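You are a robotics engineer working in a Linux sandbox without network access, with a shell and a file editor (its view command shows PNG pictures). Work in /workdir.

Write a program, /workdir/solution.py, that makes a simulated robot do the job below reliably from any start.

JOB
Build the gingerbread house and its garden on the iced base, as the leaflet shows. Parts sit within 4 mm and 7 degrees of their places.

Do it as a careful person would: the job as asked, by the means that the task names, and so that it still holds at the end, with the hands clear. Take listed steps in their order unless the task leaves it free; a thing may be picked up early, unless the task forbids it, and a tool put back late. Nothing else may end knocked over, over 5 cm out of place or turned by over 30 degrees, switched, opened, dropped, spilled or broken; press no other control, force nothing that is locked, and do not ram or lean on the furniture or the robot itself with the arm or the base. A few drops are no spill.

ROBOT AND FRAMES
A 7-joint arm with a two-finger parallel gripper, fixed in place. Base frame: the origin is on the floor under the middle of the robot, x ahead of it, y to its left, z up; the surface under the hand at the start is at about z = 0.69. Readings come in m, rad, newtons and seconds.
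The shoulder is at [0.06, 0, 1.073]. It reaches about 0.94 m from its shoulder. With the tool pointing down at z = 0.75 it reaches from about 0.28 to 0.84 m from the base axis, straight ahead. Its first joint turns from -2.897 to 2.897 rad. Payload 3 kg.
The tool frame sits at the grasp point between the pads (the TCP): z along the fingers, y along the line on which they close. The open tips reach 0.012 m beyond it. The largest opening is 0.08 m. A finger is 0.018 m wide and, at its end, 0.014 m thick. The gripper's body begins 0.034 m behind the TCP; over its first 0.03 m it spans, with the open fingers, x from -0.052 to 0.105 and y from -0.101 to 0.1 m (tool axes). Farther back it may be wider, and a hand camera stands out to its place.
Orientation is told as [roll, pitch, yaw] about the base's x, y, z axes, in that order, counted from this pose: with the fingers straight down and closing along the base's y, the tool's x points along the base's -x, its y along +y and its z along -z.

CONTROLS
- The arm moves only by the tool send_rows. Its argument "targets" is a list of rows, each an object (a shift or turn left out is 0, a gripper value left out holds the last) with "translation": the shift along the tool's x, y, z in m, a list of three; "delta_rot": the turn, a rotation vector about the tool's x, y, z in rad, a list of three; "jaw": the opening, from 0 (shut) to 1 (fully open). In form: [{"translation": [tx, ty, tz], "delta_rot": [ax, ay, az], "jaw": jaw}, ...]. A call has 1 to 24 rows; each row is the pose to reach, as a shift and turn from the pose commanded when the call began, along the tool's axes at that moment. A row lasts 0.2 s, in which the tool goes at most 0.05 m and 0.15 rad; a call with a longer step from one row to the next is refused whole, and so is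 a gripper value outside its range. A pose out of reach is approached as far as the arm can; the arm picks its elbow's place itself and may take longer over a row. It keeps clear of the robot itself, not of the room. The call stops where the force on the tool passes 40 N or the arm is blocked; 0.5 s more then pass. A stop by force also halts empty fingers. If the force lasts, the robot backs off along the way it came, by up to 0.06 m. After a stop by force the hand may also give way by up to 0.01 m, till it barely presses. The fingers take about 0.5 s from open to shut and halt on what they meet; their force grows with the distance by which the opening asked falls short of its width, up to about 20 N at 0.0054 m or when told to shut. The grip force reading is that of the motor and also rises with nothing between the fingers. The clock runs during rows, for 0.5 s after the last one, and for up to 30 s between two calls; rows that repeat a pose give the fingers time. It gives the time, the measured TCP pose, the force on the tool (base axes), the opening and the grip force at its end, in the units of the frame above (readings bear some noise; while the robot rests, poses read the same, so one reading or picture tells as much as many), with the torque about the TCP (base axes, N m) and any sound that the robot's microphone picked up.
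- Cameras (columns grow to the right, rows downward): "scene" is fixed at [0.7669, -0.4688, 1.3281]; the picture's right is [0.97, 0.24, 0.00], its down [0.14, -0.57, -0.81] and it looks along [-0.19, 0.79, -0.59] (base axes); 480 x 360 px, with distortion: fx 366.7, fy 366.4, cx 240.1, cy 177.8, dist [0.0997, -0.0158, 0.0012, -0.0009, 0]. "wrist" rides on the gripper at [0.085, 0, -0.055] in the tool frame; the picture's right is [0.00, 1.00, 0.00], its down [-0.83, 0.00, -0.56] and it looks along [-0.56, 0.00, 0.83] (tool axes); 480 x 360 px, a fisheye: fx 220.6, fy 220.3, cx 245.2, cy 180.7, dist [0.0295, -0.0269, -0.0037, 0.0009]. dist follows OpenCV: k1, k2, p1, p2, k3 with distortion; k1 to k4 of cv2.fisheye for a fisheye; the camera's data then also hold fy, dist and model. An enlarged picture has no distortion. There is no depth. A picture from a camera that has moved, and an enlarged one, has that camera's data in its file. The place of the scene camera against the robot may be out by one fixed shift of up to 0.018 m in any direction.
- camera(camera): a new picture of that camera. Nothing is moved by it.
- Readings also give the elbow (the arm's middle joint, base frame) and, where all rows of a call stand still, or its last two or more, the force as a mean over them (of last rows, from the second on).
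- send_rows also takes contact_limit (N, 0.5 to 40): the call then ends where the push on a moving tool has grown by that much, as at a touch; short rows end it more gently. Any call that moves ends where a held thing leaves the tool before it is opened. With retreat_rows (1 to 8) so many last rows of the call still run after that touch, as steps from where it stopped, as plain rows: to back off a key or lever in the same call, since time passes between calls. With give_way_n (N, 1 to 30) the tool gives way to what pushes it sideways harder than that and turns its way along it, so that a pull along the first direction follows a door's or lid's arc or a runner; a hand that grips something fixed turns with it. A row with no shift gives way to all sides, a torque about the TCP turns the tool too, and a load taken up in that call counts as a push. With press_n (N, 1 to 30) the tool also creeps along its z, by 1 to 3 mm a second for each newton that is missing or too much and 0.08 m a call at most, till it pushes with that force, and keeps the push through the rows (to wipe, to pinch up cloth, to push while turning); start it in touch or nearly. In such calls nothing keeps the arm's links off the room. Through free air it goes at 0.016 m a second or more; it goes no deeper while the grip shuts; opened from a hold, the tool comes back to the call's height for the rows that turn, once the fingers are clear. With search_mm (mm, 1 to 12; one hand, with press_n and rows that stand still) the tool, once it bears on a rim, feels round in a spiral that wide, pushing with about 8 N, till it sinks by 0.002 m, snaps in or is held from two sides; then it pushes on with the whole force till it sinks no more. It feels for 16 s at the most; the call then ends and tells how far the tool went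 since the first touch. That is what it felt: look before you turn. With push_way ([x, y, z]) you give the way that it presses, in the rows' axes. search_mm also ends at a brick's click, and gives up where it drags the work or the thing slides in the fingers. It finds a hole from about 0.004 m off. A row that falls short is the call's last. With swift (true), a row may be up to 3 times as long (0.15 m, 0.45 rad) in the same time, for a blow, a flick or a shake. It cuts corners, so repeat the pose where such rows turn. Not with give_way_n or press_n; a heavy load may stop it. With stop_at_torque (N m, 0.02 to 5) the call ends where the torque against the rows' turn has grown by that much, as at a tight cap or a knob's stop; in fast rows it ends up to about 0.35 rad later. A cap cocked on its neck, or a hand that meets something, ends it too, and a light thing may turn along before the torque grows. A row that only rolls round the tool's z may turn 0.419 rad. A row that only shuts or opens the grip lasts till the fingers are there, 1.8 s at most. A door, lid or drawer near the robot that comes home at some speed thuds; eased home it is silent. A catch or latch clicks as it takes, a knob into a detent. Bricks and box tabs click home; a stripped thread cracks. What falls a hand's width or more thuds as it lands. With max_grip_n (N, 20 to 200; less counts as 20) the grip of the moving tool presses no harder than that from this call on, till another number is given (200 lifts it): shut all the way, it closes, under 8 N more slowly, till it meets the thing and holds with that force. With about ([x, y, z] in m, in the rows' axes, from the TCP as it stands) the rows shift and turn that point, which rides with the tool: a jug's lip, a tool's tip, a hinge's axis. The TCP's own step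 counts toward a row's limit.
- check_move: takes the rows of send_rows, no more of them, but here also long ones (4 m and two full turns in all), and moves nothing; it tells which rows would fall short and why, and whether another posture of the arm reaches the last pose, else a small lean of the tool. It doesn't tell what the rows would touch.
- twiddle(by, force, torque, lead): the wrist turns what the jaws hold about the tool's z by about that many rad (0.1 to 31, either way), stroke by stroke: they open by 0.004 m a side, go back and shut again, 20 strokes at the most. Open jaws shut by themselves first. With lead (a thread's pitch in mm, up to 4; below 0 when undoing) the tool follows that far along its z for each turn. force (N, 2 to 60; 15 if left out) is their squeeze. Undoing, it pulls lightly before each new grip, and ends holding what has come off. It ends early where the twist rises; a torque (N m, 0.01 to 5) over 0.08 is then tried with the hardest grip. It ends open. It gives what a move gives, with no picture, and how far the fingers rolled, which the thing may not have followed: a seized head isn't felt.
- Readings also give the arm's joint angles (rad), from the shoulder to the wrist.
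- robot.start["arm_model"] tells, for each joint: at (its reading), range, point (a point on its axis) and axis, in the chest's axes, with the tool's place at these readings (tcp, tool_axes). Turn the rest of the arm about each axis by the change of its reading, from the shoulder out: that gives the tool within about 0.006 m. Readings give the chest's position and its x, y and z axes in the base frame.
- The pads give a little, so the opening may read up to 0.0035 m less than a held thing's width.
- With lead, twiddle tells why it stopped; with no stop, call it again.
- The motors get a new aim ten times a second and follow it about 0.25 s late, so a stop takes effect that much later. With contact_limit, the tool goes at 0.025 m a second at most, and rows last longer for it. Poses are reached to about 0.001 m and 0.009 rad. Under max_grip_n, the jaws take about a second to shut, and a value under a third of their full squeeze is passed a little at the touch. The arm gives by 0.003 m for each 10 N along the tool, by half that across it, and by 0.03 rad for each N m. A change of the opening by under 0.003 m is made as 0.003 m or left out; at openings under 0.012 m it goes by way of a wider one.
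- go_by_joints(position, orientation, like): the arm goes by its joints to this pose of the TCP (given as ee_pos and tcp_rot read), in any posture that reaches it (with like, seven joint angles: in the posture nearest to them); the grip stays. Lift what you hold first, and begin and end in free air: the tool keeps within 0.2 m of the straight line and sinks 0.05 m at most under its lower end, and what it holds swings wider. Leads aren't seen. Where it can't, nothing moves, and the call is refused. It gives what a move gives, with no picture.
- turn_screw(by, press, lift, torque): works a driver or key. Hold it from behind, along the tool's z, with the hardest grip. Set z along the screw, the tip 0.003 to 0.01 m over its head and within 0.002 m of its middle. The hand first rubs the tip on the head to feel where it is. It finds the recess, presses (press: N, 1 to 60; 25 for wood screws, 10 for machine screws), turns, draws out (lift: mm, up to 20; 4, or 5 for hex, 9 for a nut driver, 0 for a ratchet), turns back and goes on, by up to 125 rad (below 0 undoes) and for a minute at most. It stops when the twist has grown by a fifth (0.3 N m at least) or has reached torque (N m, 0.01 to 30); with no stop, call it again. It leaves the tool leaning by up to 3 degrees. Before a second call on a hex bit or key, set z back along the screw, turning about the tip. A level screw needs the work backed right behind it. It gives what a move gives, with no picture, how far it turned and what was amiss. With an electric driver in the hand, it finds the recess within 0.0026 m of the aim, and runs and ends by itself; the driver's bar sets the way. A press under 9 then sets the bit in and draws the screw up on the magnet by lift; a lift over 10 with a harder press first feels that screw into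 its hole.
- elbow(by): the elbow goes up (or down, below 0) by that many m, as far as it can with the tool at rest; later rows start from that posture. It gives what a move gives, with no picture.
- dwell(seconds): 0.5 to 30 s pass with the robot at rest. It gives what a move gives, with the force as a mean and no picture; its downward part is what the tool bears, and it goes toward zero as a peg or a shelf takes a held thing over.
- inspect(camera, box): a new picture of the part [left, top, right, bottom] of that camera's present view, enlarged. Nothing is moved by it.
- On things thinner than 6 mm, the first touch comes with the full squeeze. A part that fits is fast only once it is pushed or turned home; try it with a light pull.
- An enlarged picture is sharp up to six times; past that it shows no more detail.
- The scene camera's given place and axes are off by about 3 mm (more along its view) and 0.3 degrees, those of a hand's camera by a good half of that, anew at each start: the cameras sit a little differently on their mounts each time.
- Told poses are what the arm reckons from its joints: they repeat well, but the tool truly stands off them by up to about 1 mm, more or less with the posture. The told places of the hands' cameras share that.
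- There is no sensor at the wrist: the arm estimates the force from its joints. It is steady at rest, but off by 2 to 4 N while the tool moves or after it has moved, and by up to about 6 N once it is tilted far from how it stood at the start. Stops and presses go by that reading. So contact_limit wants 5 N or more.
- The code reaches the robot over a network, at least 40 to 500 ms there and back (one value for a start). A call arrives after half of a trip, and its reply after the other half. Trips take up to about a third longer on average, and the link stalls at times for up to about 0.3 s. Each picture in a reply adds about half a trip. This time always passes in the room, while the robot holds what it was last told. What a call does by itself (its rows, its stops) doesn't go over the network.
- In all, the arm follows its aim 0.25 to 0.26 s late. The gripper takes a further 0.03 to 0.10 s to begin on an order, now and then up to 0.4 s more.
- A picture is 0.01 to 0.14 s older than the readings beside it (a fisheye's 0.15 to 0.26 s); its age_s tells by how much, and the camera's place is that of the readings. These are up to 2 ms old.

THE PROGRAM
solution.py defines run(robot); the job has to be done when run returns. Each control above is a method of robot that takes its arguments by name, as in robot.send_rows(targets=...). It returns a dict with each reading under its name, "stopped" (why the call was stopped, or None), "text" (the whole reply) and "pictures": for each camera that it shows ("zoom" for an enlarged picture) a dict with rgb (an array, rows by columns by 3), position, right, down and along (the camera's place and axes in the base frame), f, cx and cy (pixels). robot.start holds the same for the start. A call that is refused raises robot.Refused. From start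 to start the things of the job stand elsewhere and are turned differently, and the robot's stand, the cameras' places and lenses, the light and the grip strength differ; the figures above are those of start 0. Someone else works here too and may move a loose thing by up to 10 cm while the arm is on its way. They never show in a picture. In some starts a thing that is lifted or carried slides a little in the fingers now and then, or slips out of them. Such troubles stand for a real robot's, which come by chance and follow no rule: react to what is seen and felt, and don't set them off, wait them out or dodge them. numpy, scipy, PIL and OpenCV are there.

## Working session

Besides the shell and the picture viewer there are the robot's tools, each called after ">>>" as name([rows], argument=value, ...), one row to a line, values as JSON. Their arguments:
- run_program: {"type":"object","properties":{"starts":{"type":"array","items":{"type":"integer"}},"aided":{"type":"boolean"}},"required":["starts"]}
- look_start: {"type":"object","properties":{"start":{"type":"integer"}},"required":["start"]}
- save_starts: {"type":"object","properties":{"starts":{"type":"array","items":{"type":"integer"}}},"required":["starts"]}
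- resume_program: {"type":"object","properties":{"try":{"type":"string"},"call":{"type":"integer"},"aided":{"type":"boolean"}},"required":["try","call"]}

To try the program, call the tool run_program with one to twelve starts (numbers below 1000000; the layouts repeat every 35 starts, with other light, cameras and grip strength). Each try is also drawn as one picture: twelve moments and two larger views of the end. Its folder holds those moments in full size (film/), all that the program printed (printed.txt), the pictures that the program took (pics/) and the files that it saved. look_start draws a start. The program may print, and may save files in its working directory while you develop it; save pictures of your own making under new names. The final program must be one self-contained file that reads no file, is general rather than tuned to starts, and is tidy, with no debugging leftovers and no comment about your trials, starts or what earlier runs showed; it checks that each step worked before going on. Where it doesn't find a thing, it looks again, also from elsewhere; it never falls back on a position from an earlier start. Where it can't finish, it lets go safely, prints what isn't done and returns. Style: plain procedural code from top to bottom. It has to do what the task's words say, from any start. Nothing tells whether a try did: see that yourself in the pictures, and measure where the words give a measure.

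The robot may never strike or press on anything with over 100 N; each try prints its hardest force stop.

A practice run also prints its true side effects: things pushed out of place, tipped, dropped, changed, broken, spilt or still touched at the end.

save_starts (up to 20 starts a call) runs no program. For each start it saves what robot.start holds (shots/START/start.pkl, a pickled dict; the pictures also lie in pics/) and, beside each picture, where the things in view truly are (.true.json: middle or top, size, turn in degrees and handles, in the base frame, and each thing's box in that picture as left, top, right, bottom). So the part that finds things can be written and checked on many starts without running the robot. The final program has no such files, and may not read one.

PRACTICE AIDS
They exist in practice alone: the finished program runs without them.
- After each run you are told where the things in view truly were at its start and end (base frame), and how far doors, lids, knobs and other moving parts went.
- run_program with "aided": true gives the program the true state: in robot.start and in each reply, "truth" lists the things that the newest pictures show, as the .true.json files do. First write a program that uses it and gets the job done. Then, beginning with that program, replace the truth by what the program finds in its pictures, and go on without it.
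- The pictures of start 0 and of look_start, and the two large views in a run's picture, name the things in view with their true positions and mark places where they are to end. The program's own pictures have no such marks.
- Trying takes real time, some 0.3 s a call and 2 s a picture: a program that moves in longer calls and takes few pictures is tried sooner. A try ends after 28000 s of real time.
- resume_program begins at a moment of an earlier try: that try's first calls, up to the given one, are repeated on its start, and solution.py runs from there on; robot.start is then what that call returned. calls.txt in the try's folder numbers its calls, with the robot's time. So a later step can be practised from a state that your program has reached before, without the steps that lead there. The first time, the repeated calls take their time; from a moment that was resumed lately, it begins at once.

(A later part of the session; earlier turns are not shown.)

View /workdir/runs/012_start8/film.png

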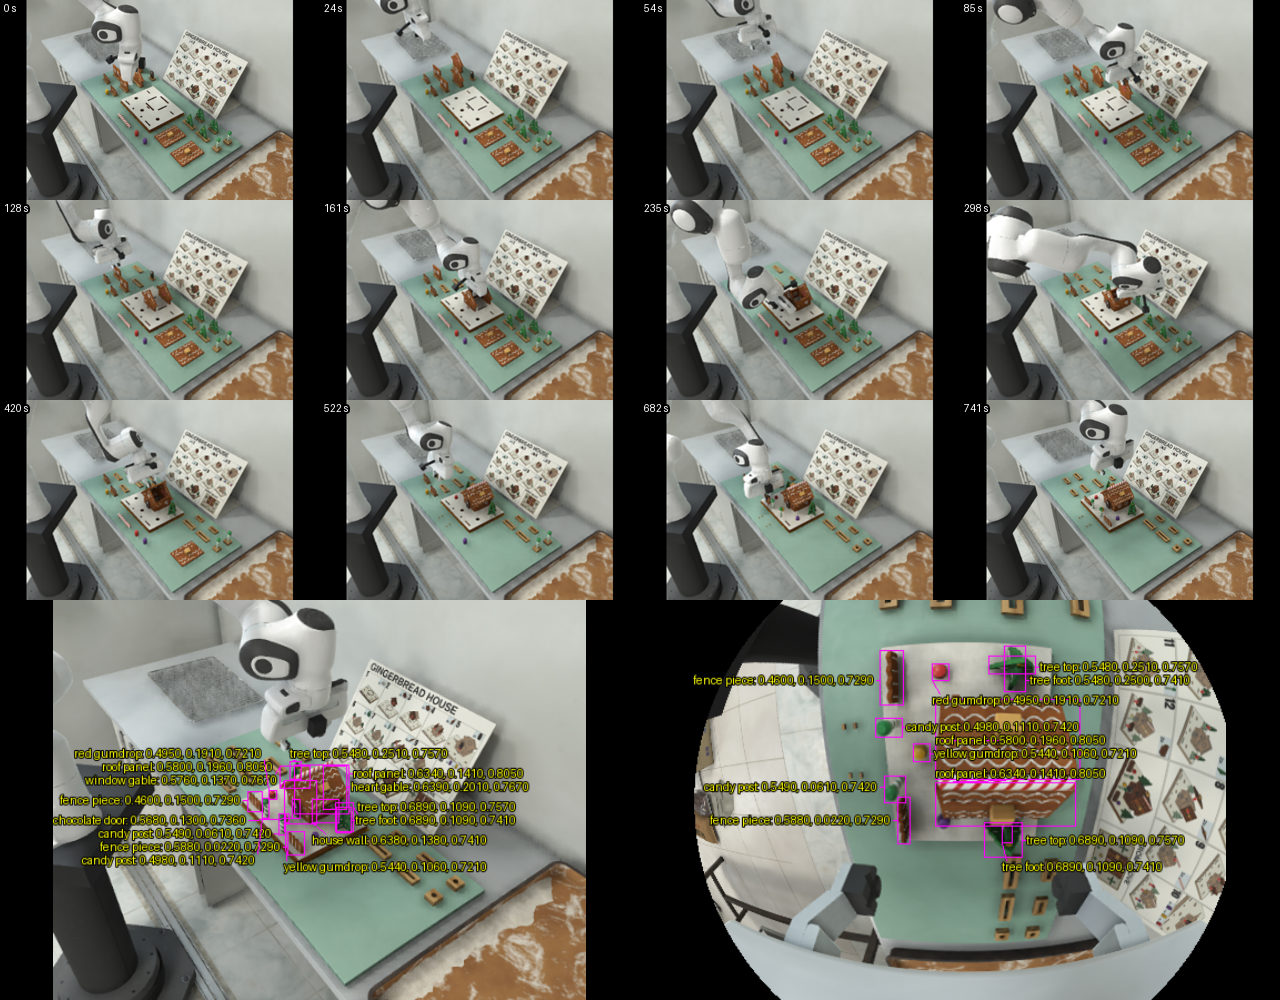

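```bash
cd /workdir; grep -v -E '^(plan|settled|spots|carried|hover)' runs/012_start8/log.txt | cut -c1-190 | head -120
```

```text
gable [0.81, 0.45, 0.19, 0.09]
wall [0.72, 0.53, 0.12, 0.2]
door [0.38, 0.17, 0.19, 0.08]
fence [0.72, 0.62, 0.18, 0.21]
tree foot [0.61, 0.64, 0.21, 0.2]
tree top [0.33, 0.3, 0.05]
roof panel [0.52, 0.51, 0.15, 0.16]
ridge stick [0.97, 0.49, 0.5, 0.22]
post [0.84, 0.8]
red gumdrop [0.93]
yellow gumdrop [0.8]
purple gumdrop [0.87]
===== heart gable 0 56.6
look 0.99 [-0.31 -2.23  0.    0.    0.   22.  ]
grip [-0.18 -0.01  0.23 -3.   -2.   -1.  ] 7.5 17.8 [1.2, 1.3, -0.4] [0.363, 0.695, 0.536, 1.962, -0.574, 0.642, -1.084]
insert (0, 0) [ 0.39 -0.12 -0.25  4.   -0.   -6.  ] None [1.2, 0.3, 2.2] [0.04, 0.36, 0.06] 7.5
===== window gable 0 94.9
look 0.95 [ 0.01 -0.92 -0.   -0.    0.   -1.  ]
grip [-0.16  0.04 -0.25  1.   -1.   -1.  ] 7.5 19.5 [0.6, -0.8, 0.8] [0.175, 0.508, 0.459, 2.258, -0.494, 0.468, -1.325]
insert (0, 0) [-1.36 -0.19 -0.14 -2.    4.    0.  ] None [2.6, -0.4, 0.5] [-0.15, 0.11, 0.08] 7.5
===== left wall 0 122.6
look 0.91 [ -2.38  -1.12   0.    -0.    -0.   -24.  ]
grip [ 0.01  0.52  0.16  0.   -4.    2.  ] 7.0 29.8 [1.5, 1.7, 1.2] [0.349, 0.431, 0.234, 2.519, -0.436, 0.223, -1.365]
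insert (0, 0) [ 0.14 -0.42  0.48  0.   -5.   -2.  ] None [3.3, 1.3, 1.2] [0.16, 0.14, 0.04] 7.0
===== right wall 0 162.7
look 0.9 [-1.13 -0.61  0.   -0.   -0.   -2.  ]
grip [ 0.22  0.11 -0.06 -2.    3.    0.  ] 7.2 17.6 [0.4, 1.3, 1.1] [0.449, 0.499, 0.38, 2.416, -0.627, 0.316, -0.963]
insert (0, 0) [ 0.54 -0.07  0.05 -2.   -4.    3.  ] None [2.8, 2.9, 0.5] [-0.13, 0.01, 0.11] 7.2
===== door 0 202.0
look 0.42 [-0.48 -0.39  0.   -0.   -0.   93.  ]
grip [-0.04  0.34  0.15 -4.   -5.    4.  ] 26.700000000000003 18.4 [-0.7, 3.0, 0.0] [0.18, 0.859, 0.354, 1.861, -2.11, 0.052, -1.48]
  #196 send_rows: stopped in row 13: the force on the tool changed by as much as was asked; the commanded pose now lies on the row's line, as far along as the tool got {"joints allow a turn 
insert (0, 0) [-0.6   0.18  0.25 -0.   -4.   -4.  ] stopped in row 13: the force on the tool changed by as much as was asked; the commanded pose now lies on the row's line, as far along as t
===== left tree foot 0 238.2
look 0.99 [-1.15 -1.83  0.    0.    0.   13.  ]
grip [ 0.59 -0.21 -0.1  -2.    2.   -1.  ] 4.8999999999999995 18.8 [2.9, 0.8, 1.4] [-0.072, 1.218, 0.354, 1.011, -0.408, 0.976, -2.066]
  #223 send_rows: stopped in row 14: the force on the tool changed by as much as was asked; the commanded pose now lies on the row's line, as far along as the tool got {"joints allow a turn 
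insert (0, 0) [ 0.22  0.36  0.13 -2.    1.    3.  ] stopped in row 14: the force on the tool changed by as much as was asked; the commanded pose now lies on the row's line, as far along as t
===== right tree foot 0 271.8
  #229 check: would fall short: row 4, 5, 6, 7 (row 4: the arm is stretched; short by 0.008 m and 0.14 rad; another posture of the arm reaches the last pose)
  #230 check: would fall short: row 5, 6, 7 (row 5: the arm is stretched; short by 0.059 m and 0.96 rad; another posture of the arm reaches the last pose)
  #231 check: would fall short: row 5, 6, 7 (row 5: the arm is stretched; short by 0.064 m and 0.995 rad; another posture of the arm reaches the last pose)
  #232 check: would fall short: row 4, 5, 6, 7 (row 4: the arm is stretched; short by 0.007 m and 0.14 rad; another posture of the arm reaches the last pose)
  #233 check: would fall short: row 5, 6, 7 (row 5: the arm is stretched; short by 0.059 m and 0.96 rad; another posture of the arm reaches the last pose)
  #234 check: would fall short: row 4, 5, 6, 7 (row 4: the arm is stretched; short by 0.008 m and 0.122 rad; another posture of the arm reaches the last pose)
look 0.99 [  0.22  -1.51  -0.    -0.     0.   -41.  ]
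grip [-0.31 -0.02  0.55  4.   -0.   -2.  ] 5.5 19.9 [0.6, 1.3, 1.3] [0.375, 1.37, -0.517, 0.932, 0.068, 0.616, 1.054]
insert (0, 0) [-0.41 -0.26  0.12  2.   -0.   -0.  ] None [0.5, 1.8, 4.7] [-0.08, 0.33, 0.24] 5.5
===== left tree top 0 311.9
look 0.96 [ 0.06 -1.03  0.   -0.    0.   -1.  ]
grip [ 0.09 -0.33  0.31 -2.    4.    2.  ] 4.6 19.6 [-0.4, 1.6, 1.5] [0.052, 0.951, 0.033, 1.421, -0.044, 0.77, -2.25]
insert (0, 0) [ 0.16 -0.15  9.04 -4.    5.   -0.  ] None [1.5, 0.6, 1.2] [-0.06, 0.19, 0.33] 4.6
===== right tree top 0 352.1
look 0.88 [ -0.31  -0.44   0.     0.     0.   -18.  ]
grip [-0.33  0.05 -0.16 -0.   -5.   -0.  ] 5.5 20.3 [1.5, 2.3, 0.0] [0.401, 1.147, -0.506, 1.307, 0.251, 0.539, 0.817]
insert (0, 0) [-0.36  0.58  9.03 -2.    1.   -2.  ] None [0.6, 0.8, -0.2] [-0.04, 0.43, 0.07] 5.5
===== left roof panel 0 392.4
look 0.98 [-0.75  0.68  0.   -0.    0.   -0.  ]
grip [-0.32 -0.28 -0.28 -4.    9.    1.  ] 21.2 19.0 [0.0, 2.2, 1.6] [-0.276, 0.853, 0.232, 1.778, -0.346, 0.548, -2.178]
insert (0, 0) [-0.57 -0.89  0.1  -0.   -0.    2.  ] None [-1.2, 1.9, 3.2] [0.16, 0.33, -0.05] 21.2
===== right roof panel 0 423.1
look 0.99 [-0.78  0.33  0.   -0.   -0.    5.  ]
grip [-0.43  0.06  0.04  2.    4.   -2.  ] 21.2 17.8 [0.7, 1.1, 1.5] [-0.401, 1.105, 0.335, 1.307, -0.426, 0.796, -2.302]
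insert (0, 0) [-0.01  0.32 -0.39  2.    2.    2.  ] None [1.2, 2.7, 3.3] [-0.09, 0.08, 0.19] 21.2
===== ridge stick 0 452.0
look 0.69 [-0.58  0.3  -0.   -0.    0.    6.  ]
grip [-0.1  -0.34  0.71 -1.   -0.   -2.  ] 10.7 19.3 [2.7, 1.8, 0.6] [-0.412, 0.583, 0.3, 2.484, -1.042, 0.192, -1.48]
insert (0, 0) [-0.68 -0.42  4.32 -5.   -2.   -4.  ] None [0.0, -0.1, 1.3] [0.06, 0.12, 0.28] 10.7
===== red gumdrop 0 484.3
look 0.98 [ 0.34 -0.09  0.    0.    0.   13.  ]
grip [-0.59  0.13 -0.26  4.    1.   -2.  ] 16.5 18.9 [1.7, 0.1, 1.7] [-0.318, 0.597, 0.171, 2.447, -0.103, -0.077, -0.443]
insert (0, 0) [-0.6  -0.34  2.35 -8.    2.    2.  ] None [-1.7, 0.1, 2.6] [0.01, 0.24, 0.02] 16.5
===== yellow gumdrop 0 514.7
look 0.93 [  -0.45    1.31    0.     -0.      0.   -753.  ]
grip [ 0.22 -0.26  0.88  2.    1.    4.  ] 16.5 18.1 [1.6, 0.4, 0.4] [1.969, 0.785, -0.883, 2.712, 2.658, 0.686, -2.096]
insert (0, 0) [ 0.48 -0.35  2.37 -2.   -0.   -0.  ] None [1.6, 0.1, -0.9] [0.24, 0.29, 0.12] 16.5
===== purple gumdrop 0 553.5
look 0.92 [-0.06  0.38  0.    0.    0.   47.  ]
grip [0.49 0.49 0.64 3.   3.   5.  ] 16.8 18.8 [0.9, 0.4, 0.1] [0.241, 0.695, -0.344, 2.133, 1.073, 0.45, -2.023]
insert (0, 0) [ 0.24  0.03  1.52  0.   -0.   -6.  ] None [0.4, 1.1, 1.0] [-0.01, 0.11, 0.12] 16.8
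===== left post 0 584.1
look 0.98 [ 0.73  0.73  0.    0.   -0.   39.  ]
grip [-0.78 -0.31  0.49  1.   -0.   -4.  ] 14.8 18.3 [2.9, 1.6, -1.5] [0.162, 1.295, -0.38, 1.014, 0.813, 0.426, -0.567]
  #515 send_rows: None {'out of reach, approached as far as the arm can': 'row 14 (row 14: joint 6 at its end (1 is at the shoulder); short by 0.003 m and 0.017 rad)', "joints allow a turn a
insert (0, 0) [ 0.28  0.62  2.55 -4.    9.   -3.  ] None [1.0, -0.1, -1.1] [0.16, 0.21, -0.03] 14.8
insert (0, 1) [ 0.14  1.2  -0.05 -8.    8.   -3.  ] None [2.3, 0.3, 1.4] [-0.18, 0.37, -0.01] 14.8
===== right post 0 622.3
  #526 check: would fall short: row 4, 5 (row 4: joint 6 at its end (1 is at the shoulder); short by 0.103 m and 0.0 rad; another posture of the arm reaches the last pose)
  #527 check: would fall short: row 5 (row 5: joint 6 at its end (1 is at the shoulder); short by 0.096 m and 0.0 rad; another posture of the arm reaches the last pose)
  #528 check: would fall short: row 4, 5 (row 4: joint 6 at its end (1 is at the shoulder); short by 0.098 m and 0.052 rad; another posture of the arm reaches the last pose)
look 0.99 [ 0.87 -0.71  0.    0.   -0.   12.  ]
grip [ 0.13 -0.1  -0.38  9.    7.   -2.  ] 14.5 18.9 [2.5, 1.7, -0.1] [-0.059, 1.433, 0.059, 0.838, -0.077, 0.075, -0.012]
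insert (0, 0) [ 0.23 -0.07 -0.2  -8.    4.   -2.  ] None [1.1, -0.5, 2.2] [0.11, 0.27, 0.08] 14.5
===== left fence 0 659.1
look 0.96 [-0.05 -0.35  0.   -0.    0.    3.  ]
grip [-0.13 -0.09 -0.51  7.    1.    1.  ] 5.5 20.1 [2.0, 2.0, -0.3] [1.894, 0.815, -0.82, 2.555, 1.4, 0.38, 0.609]
insert (0, 0) [  0.43  -0.05   0.18 -10.    -4.    -2.  ] None [0.2, -3.0, 1.5] [0.07, 0.11, 0.19] 5.5
===== right fence 0 689.2
  #583 check: would fall short: row 3, 4, 5, 6, 7 (row 3: the arm would meet the robot's body; short by 0.032 m and 2.077 rad; another posture of the arm reaches the last pose)
  #584 check: would fall short: row 3, 4, 5, 6, 7 (row 3: the arm would meet the robot's body; short by 0.031 m and 2.007 rad; another posture of the arm reaches the last pose)
look 0.98 [-0.11 -0.3   0.    0.    0.   -2.  ]
grip [  0.5    0.5    0.65 -10.    -0.     6.  ] 5.2 19.6 [0.5, 0.9, -1.5] [0.494, 0.503, 0.257, 2.562, -0.888, 0.159, -0.745]
  #610 send_rows: stopped in row 13: the force on the tool changed by as much as was asked; the commanded pose now lies on the row's line, as far along as the tool got {"joints allow a turn 
insert (0, 0) [-0.7   0.25  0.04 10.    0.   -6.  ] stopped in row 13: the force on the tool changed by as much as was asked; the commanded pose now lies on the row's line, as far along as t
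real 1156.4012036323547 sim 741.2
```

```bash
cd /workdir && ls && ls runs && wc -l src/*.py dev/*.py && cat src/a_core.py src/b_model.py
```

```text
dev
lay.py
mk.sh
mont.py
pics
runs
shots
solution.py
src
start0
002_start1
003_start0
004_start0
005_start1
005_start108
005_start12
005_start15
005_start19
005_start2
005_start35
005_start36
005_start4
005_start5
005_start77
005_start9
006_start19
007_start18
008_start18
009_start19
010_start19
011_start0
011_start1
011_start4
011_start5
011_start8
011_start9
012_start0
012_start1
012_start8
    75 src/a_core.py
   141 src/b_model.py
   136 src/c_arm.py
   125 src/d_base.py
   152 src/e_find.py
   122 src/f_plan.py
   198 src/g_job.py
    45 dev/head0.py
    51 dev/head1.py
    15 dev/kit.py
    17 dev/m1.py
    68 dev/m2.py
    17 dev/m3.py
    28 dev/m4.py
    22 dev/m5.py
     9 dev/off.py
   955 dev/sol.py
    12 dev/t1.py
    15 dev/t2.py
    29 dev/t3.py
    18 dev/t4.py
    15 dev/t5.py
    13 dev/t6.py
     8 dev/t7.py
    15 dev/t8.py
    37 dev/tail_log.py
    25 dev/tail_survey.py
  2363 total
"""Builds the gingerbread house and its garden on the iced base, in the leaflet's order.

Lengths are in mm, angles in degrees. A pose is a 4 x 4 matrix in the robot's base frame. A spot is a pose of the
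tool with its closing line level, written as (x, y, z, yaw, tilt). The house frame lies on the icing in the middle
of the house, with x to the right and y to the back.
"""
import cv2
import numpy as np
from numpy.linalg import inv, norm
from scipy.ndimage import map_coordinates
from scipy.optimize import least_squares
from scipy.spatial.transform import Rotation

STATE = {}


# ---------------------------------------------------------------- poses

def shift(x, y, z):
    pose = np.eye(4)
    pose[:3, 3] = x, y, z
    return pose


def turn(axes, degrees):
    pose = np.eye(4)
    pose[:3, :3] = Rotation.from_euler(axes, degrees, degrees=True).as_matrix()
    return pose


def nudge(motion):
    """The pose of a small motion, given as a shift in mm and a turn in mrad."""
    pose = shift(*motion[:3])
    pose[:3, :3] = Rotation.from_rotvec(np.asarray(motion[3:6]) / 1000).as_matrix()
    return pose


def apply(pose, points):
    return np.asarray(points) @ pose[:3, :3].T + pose[:3, 3]


def angle_between(one, other):
    return np.degrees(Rotation.from_matrix(one[:3, :3].T @ other[:3, :3]).magnitude())


def heading(pose):
    return np.degrees(np.arctan2(pose[1, 0], pose[0, 0]))


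FINGERS_DOWN = turn('y', 180)
SHOULDER = np.array([60., 0., 1073.])


def bearing(position):
    return np.degrees(np.arctan2(position[1] - SHOULDER[1], position[0] - SHOULDER[0]))


def pose_of(spot):
    return shift(*spot[:3]) @ turn('ZY', spot[3:]) @ FINGERS_DOWN


def spot_of(pose):
    """The nearest spot, with its yaw counted so that the last joint gets there without passing its stop."""
    yaw = np.degrees(np.arctan2(-pose[0, 1], pose[1, 1]))
    level = turn('z', -yaw) @ pose @ FINGERS_DOWN
    lowest = bearing(pose[:3, 3]) - 135
    return np.r_[pose[:3, 3], lowest + (yaw - lowest) % 360, np.degrees(np.arctan2(level[0, 2], level[2, 2]))]


def moved(spot, offset):
    return spot + np.r_[offset, 0, 0]


def at_height(spot, z):
    return np.r_[spot[:2], z, spot[3:]]


# ---------------------------------------------------------------- the kit and the hand

ICING_HEIGHT = 720.
MAT = -18.
PLATE_X, PLATE_Y = (-130, 130), (-135, 65)
SLOTS = [(0, 45, 68.1, 8.2), (0, -45, 68.1, 8.2), (-44, 0, 8.2, 54.1), (44, 0, 8.2, 54.1), (0, -55.5, 22.2, 6.2),
         (-100, 15, 28.2, 6.2), (100, 15, 28.2, 6.2), (-90, -118, 40.2, 6.2), (90, -118, 40.2, 6.2)]
HOLES = [(-36, -118, 10.4), (36, -118, 10.4), (-95, -65, 18.7), (0, -90, 18.7), (95, -65, 18.7)]


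def grid(xs, ys, z):
    return np.stack(np.broadcast_arrays(np.asarray(xs)[None, :], np.asarray(ys)[:, None], z), -1).astype(float)


def shape(half, thickness=None, plane=np.eye(4)):
    """A flat piece of some thickness, or else a round one, from the right half of its outline in the x-z plane.

    It has faces, points along its edges, points all over it, and points within and just around its outline.
    """
    outline = np.array(half + [(-x, z) for x, z in half[::-1] if x], np.float32)
    reach = np.abs(outline).max() + 9
    flat = grid(np.arange(-reach, reach, 3), np.arange(-reach, reach, 3), 0).reshape(-1, 3)[:, [0, 2, 1]]
    depth = np.array([cv2.pointPolygonTest(outline, (x, z), True) for x, _, z in flat])
    if thickness:
        loops = [np.insert(outline, 1, y, axis=1) for y in (-thickness / 2, thickness / 2)]
        sides = [flat[depth > 0] + [0, y, 0] for y in (-thickness / 2, thickness / 2)]
    else:
        around = np.arange(24) * np.pi / 12
        loops, sides = [np.c_[r * np.cos(around), r * np.sin(around), z + 0 * around] for r, z in half], []
    faces = [loops[0], loops[-1]] + [np.array([one[i - 1], one[i], other[i], other[i - 1]])
                                     for one, other in zip(loops, loops[1:]) for i in range(len(one))]
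    edges = np.vstack([np.linspace(face[i - 1], face[i], int(norm(face[i] - face[i - 1]) / 1.5) + 2)
                       for face in faces for i in range(len(face))])
    edges, skin = [points[np.unique((points / cell).round(), axis=0, return_index=True)[1]]
                   for points, cell in ((edges, .7), (np.vstack([edges, *sides]), 2))]
    return {'faces': [apply(plane, face) for face in faces], 'edges': apply(plane, edges), 'skin': apply(plane, skin),
            'within': apply(plane, flat[depth > 1]), 'around': apply(plane, flat[(-8 < depth) & (depth < -2.5)]),
            'round': not thickness}


def joined(main, extra):
    """A shape of two pieces, which is recognised by the main one."""
    return dict(main, faces=main['faces'] + extra['faces'], skin=np.vstack([main['skin'], extra['skin']]))


GUMDROP = [(8, 0), (8, 25), (5.5, 29)]
SHAPES = {
    'gable': shape([(33.7, 0), (33.7, 13), (48, 13), (48, 50), (62.5, 56.5), (67.5, 61.5), (64, 65.3), (58, 61),
                    (0, 119)], 8),
    'wall': shape([(26.7, 0), (26.7, 13), (40, 13), (40, 68)], 8),
    'door': shape([(10.9, 0), (10.9, 13), (14, 13), (14, 44), (12.1, 51), (7, 56.1), (0, 58)], 6),
    'fence': shape([(19.8, 0), (19.8, 13), (30, 13), (30, 35.5), (22.5, 43), (15, 35.5), (7.5, 43), (0, 35.5)], 6),
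    'tree foot': shape([(13.9, 0), (13.9, 13), (26, 13), (26, 17), (18.3, 34.5), (21.5, 35.3), (13.3, 53), (15.4, 54),
                        (9, 67), (3.6, 67), (3.6, 39)], 6),
    'tree top': shape([(3.6, 26), (3.6, 2), (5.4, 0), (25.8, 0), (25.8, 4), (18.3, 21.5), (21.4, 22.3), (13.2, 39.5),
                       (15.4, 41), (0, 74)], 6),
    'roof panel': joined(shape([(40, -59), (40, 59)], 8, shift(0, 0, 4) @ turn('x', 90)),
                         shape([(8, 8), (8, 24)], 22)),
    'ridge stick': shape([(6, -55), (6, 55)], None, shift(0, 0, 8) @ turn('zy', [90, 90])),
    'post': joined(shape([(5, 54), (7.5, 57), (7.5, 67), (5, 70)]), shape([(4.75, 0), (4.75, 54)])),
    'red gumdrop': shape(GUMDROP),
    'yellow gumdrop': shape(GUMDROP),
    'purple gumdrop': shape(GUMDROP),
}

# Ranges of log(red / green), log(blue / green) and log(brightness), all against the icing.
COLOURS = {
    'gingerbread': ((.31, .85), (-1.3, -.19), (-2, .4)),
    'chocolate': ((.02, .36), (-.26, .1), (-2.6, -.85)),
    'green': ((-2, -.39), (-1.2, -.22), (-2, .4)),
    'red': ((.6, 3), (-.22, .25), (-2, .5)),
    'yellow': ((-.05, .4), (-3, -.8), (-1.2, .6)),
    'purple': ((.08, 1), (.3, 2), (-2, .4)),
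    'pink': ((.45, 3), (-.3, .6), (-2, .6)),
    'white': ((-.13, .7), (-.16, .16), (-.7, .6)),
    'pale red': ((.02, 3), (-.15, .25), (-.7, .6)),
    'mat': ((-.36, -.12), (-.2, .06), (-1, .3)),
}
COLOUR_OF = {'gable': 'gingerbread', 'wall': 'gingerbread', 'fence': 'gingerbread', 'roof panel': 'gingerbread',
             'door': 'chocolate', 'tree foot': 'green', 'tree top': 'green', 'post': 'green', 'ridge stick': 'pale red',
             'red gumdrop': 'red', 'yellow gumdrop': 'yellow', 'purple gumdrop': 'purple'}

# The leaflet's steps: each part, its kind and its place in the house frame.
STEPS = [
    ('heart gable', 'gable', shift(0, 45, -13)),
    ('window gable', 'gable', shift(0, -45, -13)),
    ('left wall', 'wall', shift(-44, 0, -13) @ turn('z', 90)),
    ('right wall', 'wall', shift(44, 0, -13) @ turn('z', 90)),
    ('door', 'door', shift(0, -55.5, -13)),
    ('left tree foot', 'tree foot', shift(-100, 15, -13)),
    ('right tree foot', 'tree foot', shift(100, 15, -13)),
    ('left tree top', 'tree top', shift(-100, 15, 0) @ turn('z', 90)),
    ('right tree top', 'tree top', shift(100, 15, 0) @ turn('z', 90)),
    ('left roof panel', 'roof panel', shift(0, 0, 106) @ turn('y', -45) @ shift(-42, 0, 0)),
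    ('right roof panel', 'roof panel', shift(0, 0, 106) @ turn('y', 45) @ shift(42, 0, 0)),
    ('ridge stick', 'ridge stick', shift(0, 0, 103.7) @ turn('z', 90)),
    ('red gumdrop', 'red gumdrop', shift(-95, -65, -13)),
    ('yellow gumdrop', 'yellow gumdrop', shift(0, -90, -13)),
    ('purple gumdrop', 'purple gumdrop', shift(95, -65, -13)),
    ('left post', 'post', shift(-36, -118, -13)),
    ('right post', 'post', shift(36, -118, -13)),
    ('left fence', 'fence', shift(-90, -118, -13)),
    ('right fence', 'fence', shift(90, -118, -13)),
]

# How a kind is held: the width between the pads, the heights of the grasp point above its foot and its offsets
# along the pads, the best ones first, and how far the fingers are turned against its faces.
GRIPS = {
    'gable': (8, (95, 100), (0,), 0),
    'wall': (8, (52, 56, 60), (0, 8, -8), 0),
    'door': (28, (38,), (9, -9, 11, -11), 90),
    'fence': (6, (31, 34), (0, 8, -8, 15, -15), 0),
    'tree foot': (6, (44, 48), (0, 5, -5), 0),
    'tree top': (6, (60, 63), (0,), 0),
    'roof panel': (22, (24, 26), (0,), 0),
    'ridge stick': (12, (16,), (0, 12, -12), 0),
    'post': (15, (64, 67), (0, 3, -3, 6, -6), 0),
    'gumdrop': (16, (27, 29), (0,), 0),
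}
# How a kind is put in: how far above its seat it first meets something, and how far above it it is let go.
SEATING = {'gable': (13, 0), 'wall': (13, 0), 'door': (13, 0), 'fence': (13, 0), 'tree foot': (13, 0),
           'tree top': (54, 9), 'roof panel': (7, 0), 'ridge stick': (8, 4), 'post': (13, 0), 'gumdrop': (13, 2)}
BACK_OFF = 35
for colour in ('red', 'yellow', 'purple'):
    GRIPS[colour + ' gumdrop'], SEATING[colour + ' gumdrop'] = GRIPS['gumdrop'], SEATING['gumdrop']


def hand_boxes(gap):
    """The hand as boxes (x, y, z from; x, y, z to) in the tool's frame; the first four are the fingers."""
    fingers = [(-9, gap / 2, -20, 9, gap / 2 + 15, 12), (-10.5, gap / 2 + 3, -34, 10.5, gap / 2 + 26, -12)]
    fingers += [(x0, -y1, z0, x1, -y0, z1) for x0, y0, z0, x1, y1, z1 in fingers]
    return np.array(fingers + [(-18.5, -101, -50, 18.5, 101, -34), (-23, -101, -75, 23, 101, -50),
                               (-30, -101, -112, 30, 101, -75), (-52, -17, -83, -20, 17, -46),
                               (76, -14, -84, 111, 14, -50), (20, -10, -98, 90, 10, -70),
                               (-50, -50, -260, 50, 50, -112)], float)


def box_corners(box):
    return np.array([(x, y, z) for x in box[0::3] for y in box[1::3] for z in box[2::3]])
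```

```bash
cd /workdir && cat src/c_arm.py src/d_base.py
```

```text
# ---------------------------------------------------------------- moving the arm

def tool():
    reading = STATE['reading']
    return shift(*1000 * np.array(reading['ee_pos'])) @ turn('xyz', np.degrees(reading['tcp_rot'])) @ FINGERS_DOWN


def opening():
    return 1000 * STATE['reading']['width']


def as_rows(poses):
    rows = []
    for pose in poses:
        step = inv(STATE['aim']) @ pose
        rows.append({'translation': (step[:3, 3] / 1000).tolist(),
                     'delta_rot': Rotation.from_matrix(step[:3, :3]).as_rotvec().tolist()})
    return rows


def cut_up(spots, stride, swing):
    """The way through the spots, in steps of at most stride mm and swing degrees."""
    way = [spots[0]]
    for spot in spots[1:]:
        leg = spot - way[-1]
        count = max(1, int(np.ceil(max(norm(leg[:3]) / stride, norm(leg[3:]) / swing))))
        way += list(np.linspace(way[-1], spot, count + 1)[1:])
    return way[1:]


def go(*spots, stride=44, gap=None, **options):
    """Moves through the spots, with the jaws going to the gap if one is given. False if the tool was stopped."""
    way = [pose_of(spot) for spot in cut_up([spot_of(STATE['aim']), *spots], stride, 7.5)]
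    for first in range(0, len(way), 24):
        poses = way[first:first + 24]
        rows = as_rows(poses)
        if gap is not None:
            rows = [dict(row, jaw=min(gap / 80, 1.)) for row in rows]
        STATE['reading'] = STATE['robot'].send_rows(targets=rows, **options)
        STATE['aim'] = poses[-1]
        astray = norm(tool()[:3, 3] - poses[-1][:3, 3]) > 6 or angle_between(tool(), poses[-1]) > 2
        if STATE['reading']['stopped'] or astray:
            STATE['aim'] = tool()
            return False
    return True


def reachable(*spots):
    """Asks the robot whether it can pass through the spots from where it stands."""
    way = cut_up([spot_of(STATE['aim']), *spots], 600, 80)
    reply = STATE['robot'].check_move(targets=as_rows([pose_of(spot) for spot in way]))
    return not reply.get('would fall short')


def stretch(spot):
    """The wrist's distance from the shoulder; the arm is straight at 720 mm and folded up at about 250 mm."""
    pose = pose_of(spot)
    flange = apply(pose, [0, 0, -210]) - SHOULDER
    along = flange @ pose[:3, 2]
    return np.hypot(along, norm(flange - along * pose[:3, 2]) - 88)


def raise_elbow():
    STATE['reading'] = STATE['robot'].elbow(by=0.3)


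# ---------------------------------------------------------------- cameras

def as_view(picture, camera):
    pose = shift(*1000 * np.array(picture['position']))
    pose[:3, :3] = Rotation.from_matrix(np.array([picture['right'], picture['down'], picture['along']]).T).as_matrix()
    return dict(picture, pose=pose, camera=camera, tool=tool(), gap=opening())


def project(view, points):
    """The pixels of points; those behind the camera land far outside the picture."""
    seen = apply(inv(view['pose'] @ STATE['mount'][view['camera']]), points)
    flat = seen[..., :2] / np.maximum(seen[..., 2:], 1e-3)
    radius = norm(flat, axis=-1, keepdims=True) + 1e-9
    if view.get('model') == 'fisheye':
        angle = np.arctan(radius)
        flat = flat / radius * angle * np.polyval([*view['dist'][::-1], 1], angle ** 2)
    elif view.get('dist') is not None:
        flat = flat * np.polyval([view['dist'][1], view['dist'][0], 1], np.minimum(radius, 1) ** 2)
    return flat * [view['f'], view.get('fy', view['f'])] + [view['cx'], view['cy']]


def sample(image, pixels, outside=0.):
    pixels = pixels.clip(-9, 999).astype(np.float32)
    return cv2.remap(image, pixels[..., 0], pixels[..., 1], cv2.INTER_LINEAR, borderValue=outside)


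def present_view(camera, spot=None):
    """A camera's data with the tool where it is, or at a spot."""
    view = as_view(STATE['robot'].start['pictures'][camera], camera)
    if camera == 'wrist':
        view['pose'] = (tool() if spot is None else pose_of(spot)) @ STATE['wrist camera']
    return view


def photo(camera):
    return as_view(STATE['robot'].camera(camera=camera)['pictures'][camera], camera)


def close_up(camera, points):
    """An enlarged picture that shows the points, or None if they are out of view."""
    pixels = project(present_view(camera), points)
    middle, half = (pixels.min(0) + pixels.max(0)) / 2, np.ptp(pixels, axis=0) / 2
    shape = np.array([1., 1.] if camera == 'wrist' else [1., .75])
    half = shape * max(40, (1.1 * half / shape).max() + 5)
    box = np.r_[middle - half, middle + half].clip(0, [480, 360, 480, 360]).round().astype(int)
    if min(box[2:] - box[:2]) < 30:
        return None
    return as_view(STATE['robot'].inspect(camera=camera, box=box.tolist())['pictures']['zoom'], camera)


def viewpoint(point, yaw, tilt, distance, above=0):
    """The spot from which the wrist camera sees a point at a distance, some degrees above the picture's middle."""
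    pose = pose_of([0, 0, 0, yaw, tilt])
    ahead = apply(pose @ STATE['wrist camera'] @ turn('x', above), [0, 0, distance])
    return spot_of(shift(*(point - ahead)) @ pose)


def find_edges(image, pixels, outward, reach):
    """Where the image falls off along the outward lines through the pixels, and by how much."""
    steps = np.arange(-reach - 2.5, reach + 2.51, .5)
    lines = pixels[:, None] + steps[:, None] * outward[:, None]
    profile = map_coordinates(image, [lines[..., 1], lines[..., 0]], order=1, cval=np.nan)
    fall, steps = np.nan_to_num(profile[:, :-10] - profile[:, 10:]), steps[5:-5]
    peak = (fall * (1 - .3 * np.abs(steps) / reach)).argmax(1)
    height = fall[np.arange(len(fall)), peak]
    weight = np.maximum(fall - height[:, None] / 2, 0) * (np.abs(steps - steps[peak, None]) < 4) + 1e-9
    offset = (weight * steps).sum(1) / weight.sum(1)
    return pixels + offset[:, None] * outward, height


# ---------------------------------------------------------------- the iced base

def base_rims():
    """Points on the rims of the base's slots and holes, and the outward directions there."""
    rims = []
    for x, y, length, width in SLOTS:
        for side in (-1, 1):
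            rims += [(x + t, y + side * width / 2, 0, 0, side, 0) for t in np.arange(2, length - 1.9, 2) - length / 2]
            rims += [(x + side * length / 2, y + t, 0, side, 0, 0) for t in np.arange(2, width - 1.9, 2) - width / 2]
    for x, y, diameter in HOLES:
        for a in np.arange(20) * np.pi / 10:
            rims.append((x + diameter / 2 * np.cos(a), y + diameter / 2 * np.sin(a), 0, np.cos(a), np.sin(a), 0))
    return np.array(rims)[:, :3], np.array(rims)[:, 3:]


def base_corners(house):
    return apply(house, [(x, y, 0) for x in PLATE_X for y in PLATE_Y])


def detail(image):
    return cv2.GaussianBlur(image, (0, 0), .7) - cv2.GaussianBlur(image, (0, 0), 3)


def match_base(view):
    """The best match of the base's pattern in a picture laid flat on the table: its score and house frame."""
    xs, ys, near = np.arange(-400, 1000, 4.), np.arange(-1000, 1000, 4.), np.arange(-160, 161, 4.)
    flat = detail(sample(view['rgb'].min(2).astype(np.float32), project(view, grid(xs, ys, ICING_HEIGHT)), 100.))
    flat /= np.sqrt(cv2.GaussianBlur(flat ** 2, (0, 0), 15) + 9)
    x, y, _ = np.moveaxis(grid(np.arange(-200., 201), np.arange(-200., 201), 0), -1, 0)
    icing = np.where((PLATE_X[0] < x) & (x < PLATE_X[1]) & (PLATE_Y[0] < y) & (y < PLATE_Y[1]), 1, .6)
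    for a, b, length, width in SLOTS:
        icing[(abs(x - a) < length / 2) & (abs(y - b) < width / 2)] = 0
    for a, b, diameter in HOLES:
        icing[np.hypot(x - a, y - b) < diameter / 2] = 0
    icing = cv2.GaussianBlur(icing.astype(np.float32), (0, 0), 1.5)
    best = (0, None)
    for yaw in range(0, 360, 3):
        pattern = detail(sample(icing, apply(turn('z', -yaw), grid(near, near, 0))[..., :2] + [200, 165], .6))
        _, score, _, (column, row) = cv2.minMaxLoc(cv2.filter2D(flat, -1, pattern / norm(pattern) / 65))
        if score > best[0]:
            best = score, shift(xs[column], ys[row], ICING_HEIGHT) @ turn('z', yaw) @ shift(0, 35, 0)
    return best


def fit_base(view, house, reaches, slack):
    """Fits the house frame to the rims in one picture; also gives the number of rim points that agree."""
    points, outward = base_rims()
    grey = view['rgb'].min(2).astype(float)
    darkness, values = -grey / np.percentile(grey, 90), np.zeros(6)

    def pixels(values, step=0):
        return project(view, apply(house @ nudge(values * slack), points + step))

    def misses(values):
        return np.r_[((pixels(values) - edges) * across).sum(1)[height > .35], values]

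    for reach in reaches:
        across = (pixels(values, np.cross(outward, [0, 0, .1])) - pixels(values))[:, ::-1] * [1, -1]
        across *= (np.sign((across * (pixels(values, .1 * outward) - pixels(values))).sum(1))
                   / (norm(across, axis=1) + 1e-9))[:, None]
        edges, height = find_edges(darkness, pixels(values), across, reach)
        values = least_squares(misses, values, loss='soft_l1', f_scale=max(.4, reach / 8)).x
    return house @ nudge(values * slack), (np.abs(misses(values)[:-6]) < 1).sum()


def find_base():
    """Finds the base roughly, sweeping the hand over the table if the first pictures do not show it."""
    views = [as_view(picture, camera) for camera, picture in STATE['robot'].start['pictures'].items()]
    start = bearing(tool()[:3, 3])
    for direction in sorted(range(-105, 106, 35), key=lambda direction: abs(direction - start)):
        score, house = max((match_base(view) for view in views), key=lambda match: match[0])
        if score > .6:
            return house
        go(at_height(spot_of(STATE['aim']), 1080))
        for step in np.linspace(bearing(tool()[:3, 3]), direction, 6)[1:]:
            go(np.r_[apply(turn('z', step), [400, 0, 0]) + SHOULDER, step, 0])
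        views = [photo('wrist'), photo('scene')]
    return None


def calibrate(house):
    """Looks at the base from several sides, to measure it and the wrist camera's mount. False if that fails."""
    sightings = []
    for swing, tilt, distance in ((0, 10, 300), (-80, 0, 280), (-30, 35, 230), (40, -10, 300), (110, 10, 280)):
        middle = apply(house, [0, -35, 0])
        spot = viewpoint(middle, bearing(middle) + swing, tilt, distance, 20)
        if not (reachable(spot) and go(spot, spot, spot, gap=80)):
            continue
        if not sightings:
            house = match_base(photo('wrist'))[1]
        view = close_up('wrist', base_corners(house))
        seen, agreeing = fit_base(view, house, (12, 8, 5, 3, 2), np.array([20, 20, 20, 20, 20, 50]))
        if agreeing > len(base_rims()[0]) / 2:
            house = shift(*seen[:3, 3]) @ turn('z', heading(seen))
            STATE['white']['wrist'] = icing_colour(view, seen)
            sightings.append((view['pose'], inv(view['pose']) @ seen))
    if len(sightings) < 3:
        return False

    def misses(values):
        errors = [inv(camera @ nudge(values[6:])) @ house @ nudge(values[:6]) @ inv(seen) for camera, seen in sightings]
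        return np.concatenate([np.r_[error[:3, 3] / .3, Rotation.from_matrix(error[:3, :3]).as_rotvec() / .0015]
                               for error in errors] + [values / [20, 20, 20, .5, .5, 50, 1.5, 1.5, 1.5, 3, 3, 3]])

    values = least_squares(misses, np.zeros(12)).x
    STATE['house'], STATE['mount']['wrist'] = house @ nudge(values[:6]), nudge(values[6:])
    return True


def calibrate_scene():
    """Measures the scene camera's mount on the base, if the arm does not hide it."""
    score, house = match_base(photo('scene'))
    view = close_up('scene', base_corners(house)) if score > .7 else None
    if view is not None:
        seen, agreeing = fit_base(view, house, (12, 8, 5, 3, 2), np.array([20, 20, 20, 10, 10, 50]))
        if agreeing > len(base_rims()[0]) / 2:
            STATE['white']['scene'] = icing_colour(view, seen)
            STATE['mount']['scene'] = inv(view['pose']) @ STATE['house'] @ inv(seen) @ view['pose']


def icing_colour(view, house):
    icing = grid(np.linspace(*PLATE_X, 20)[1:-1], np.linspace(*PLATE_Y, 20)[1:-1], 0)
    return np.median(sample(view['rgb'], project(view, apply(house, icing))), axis=(0, 1))
```

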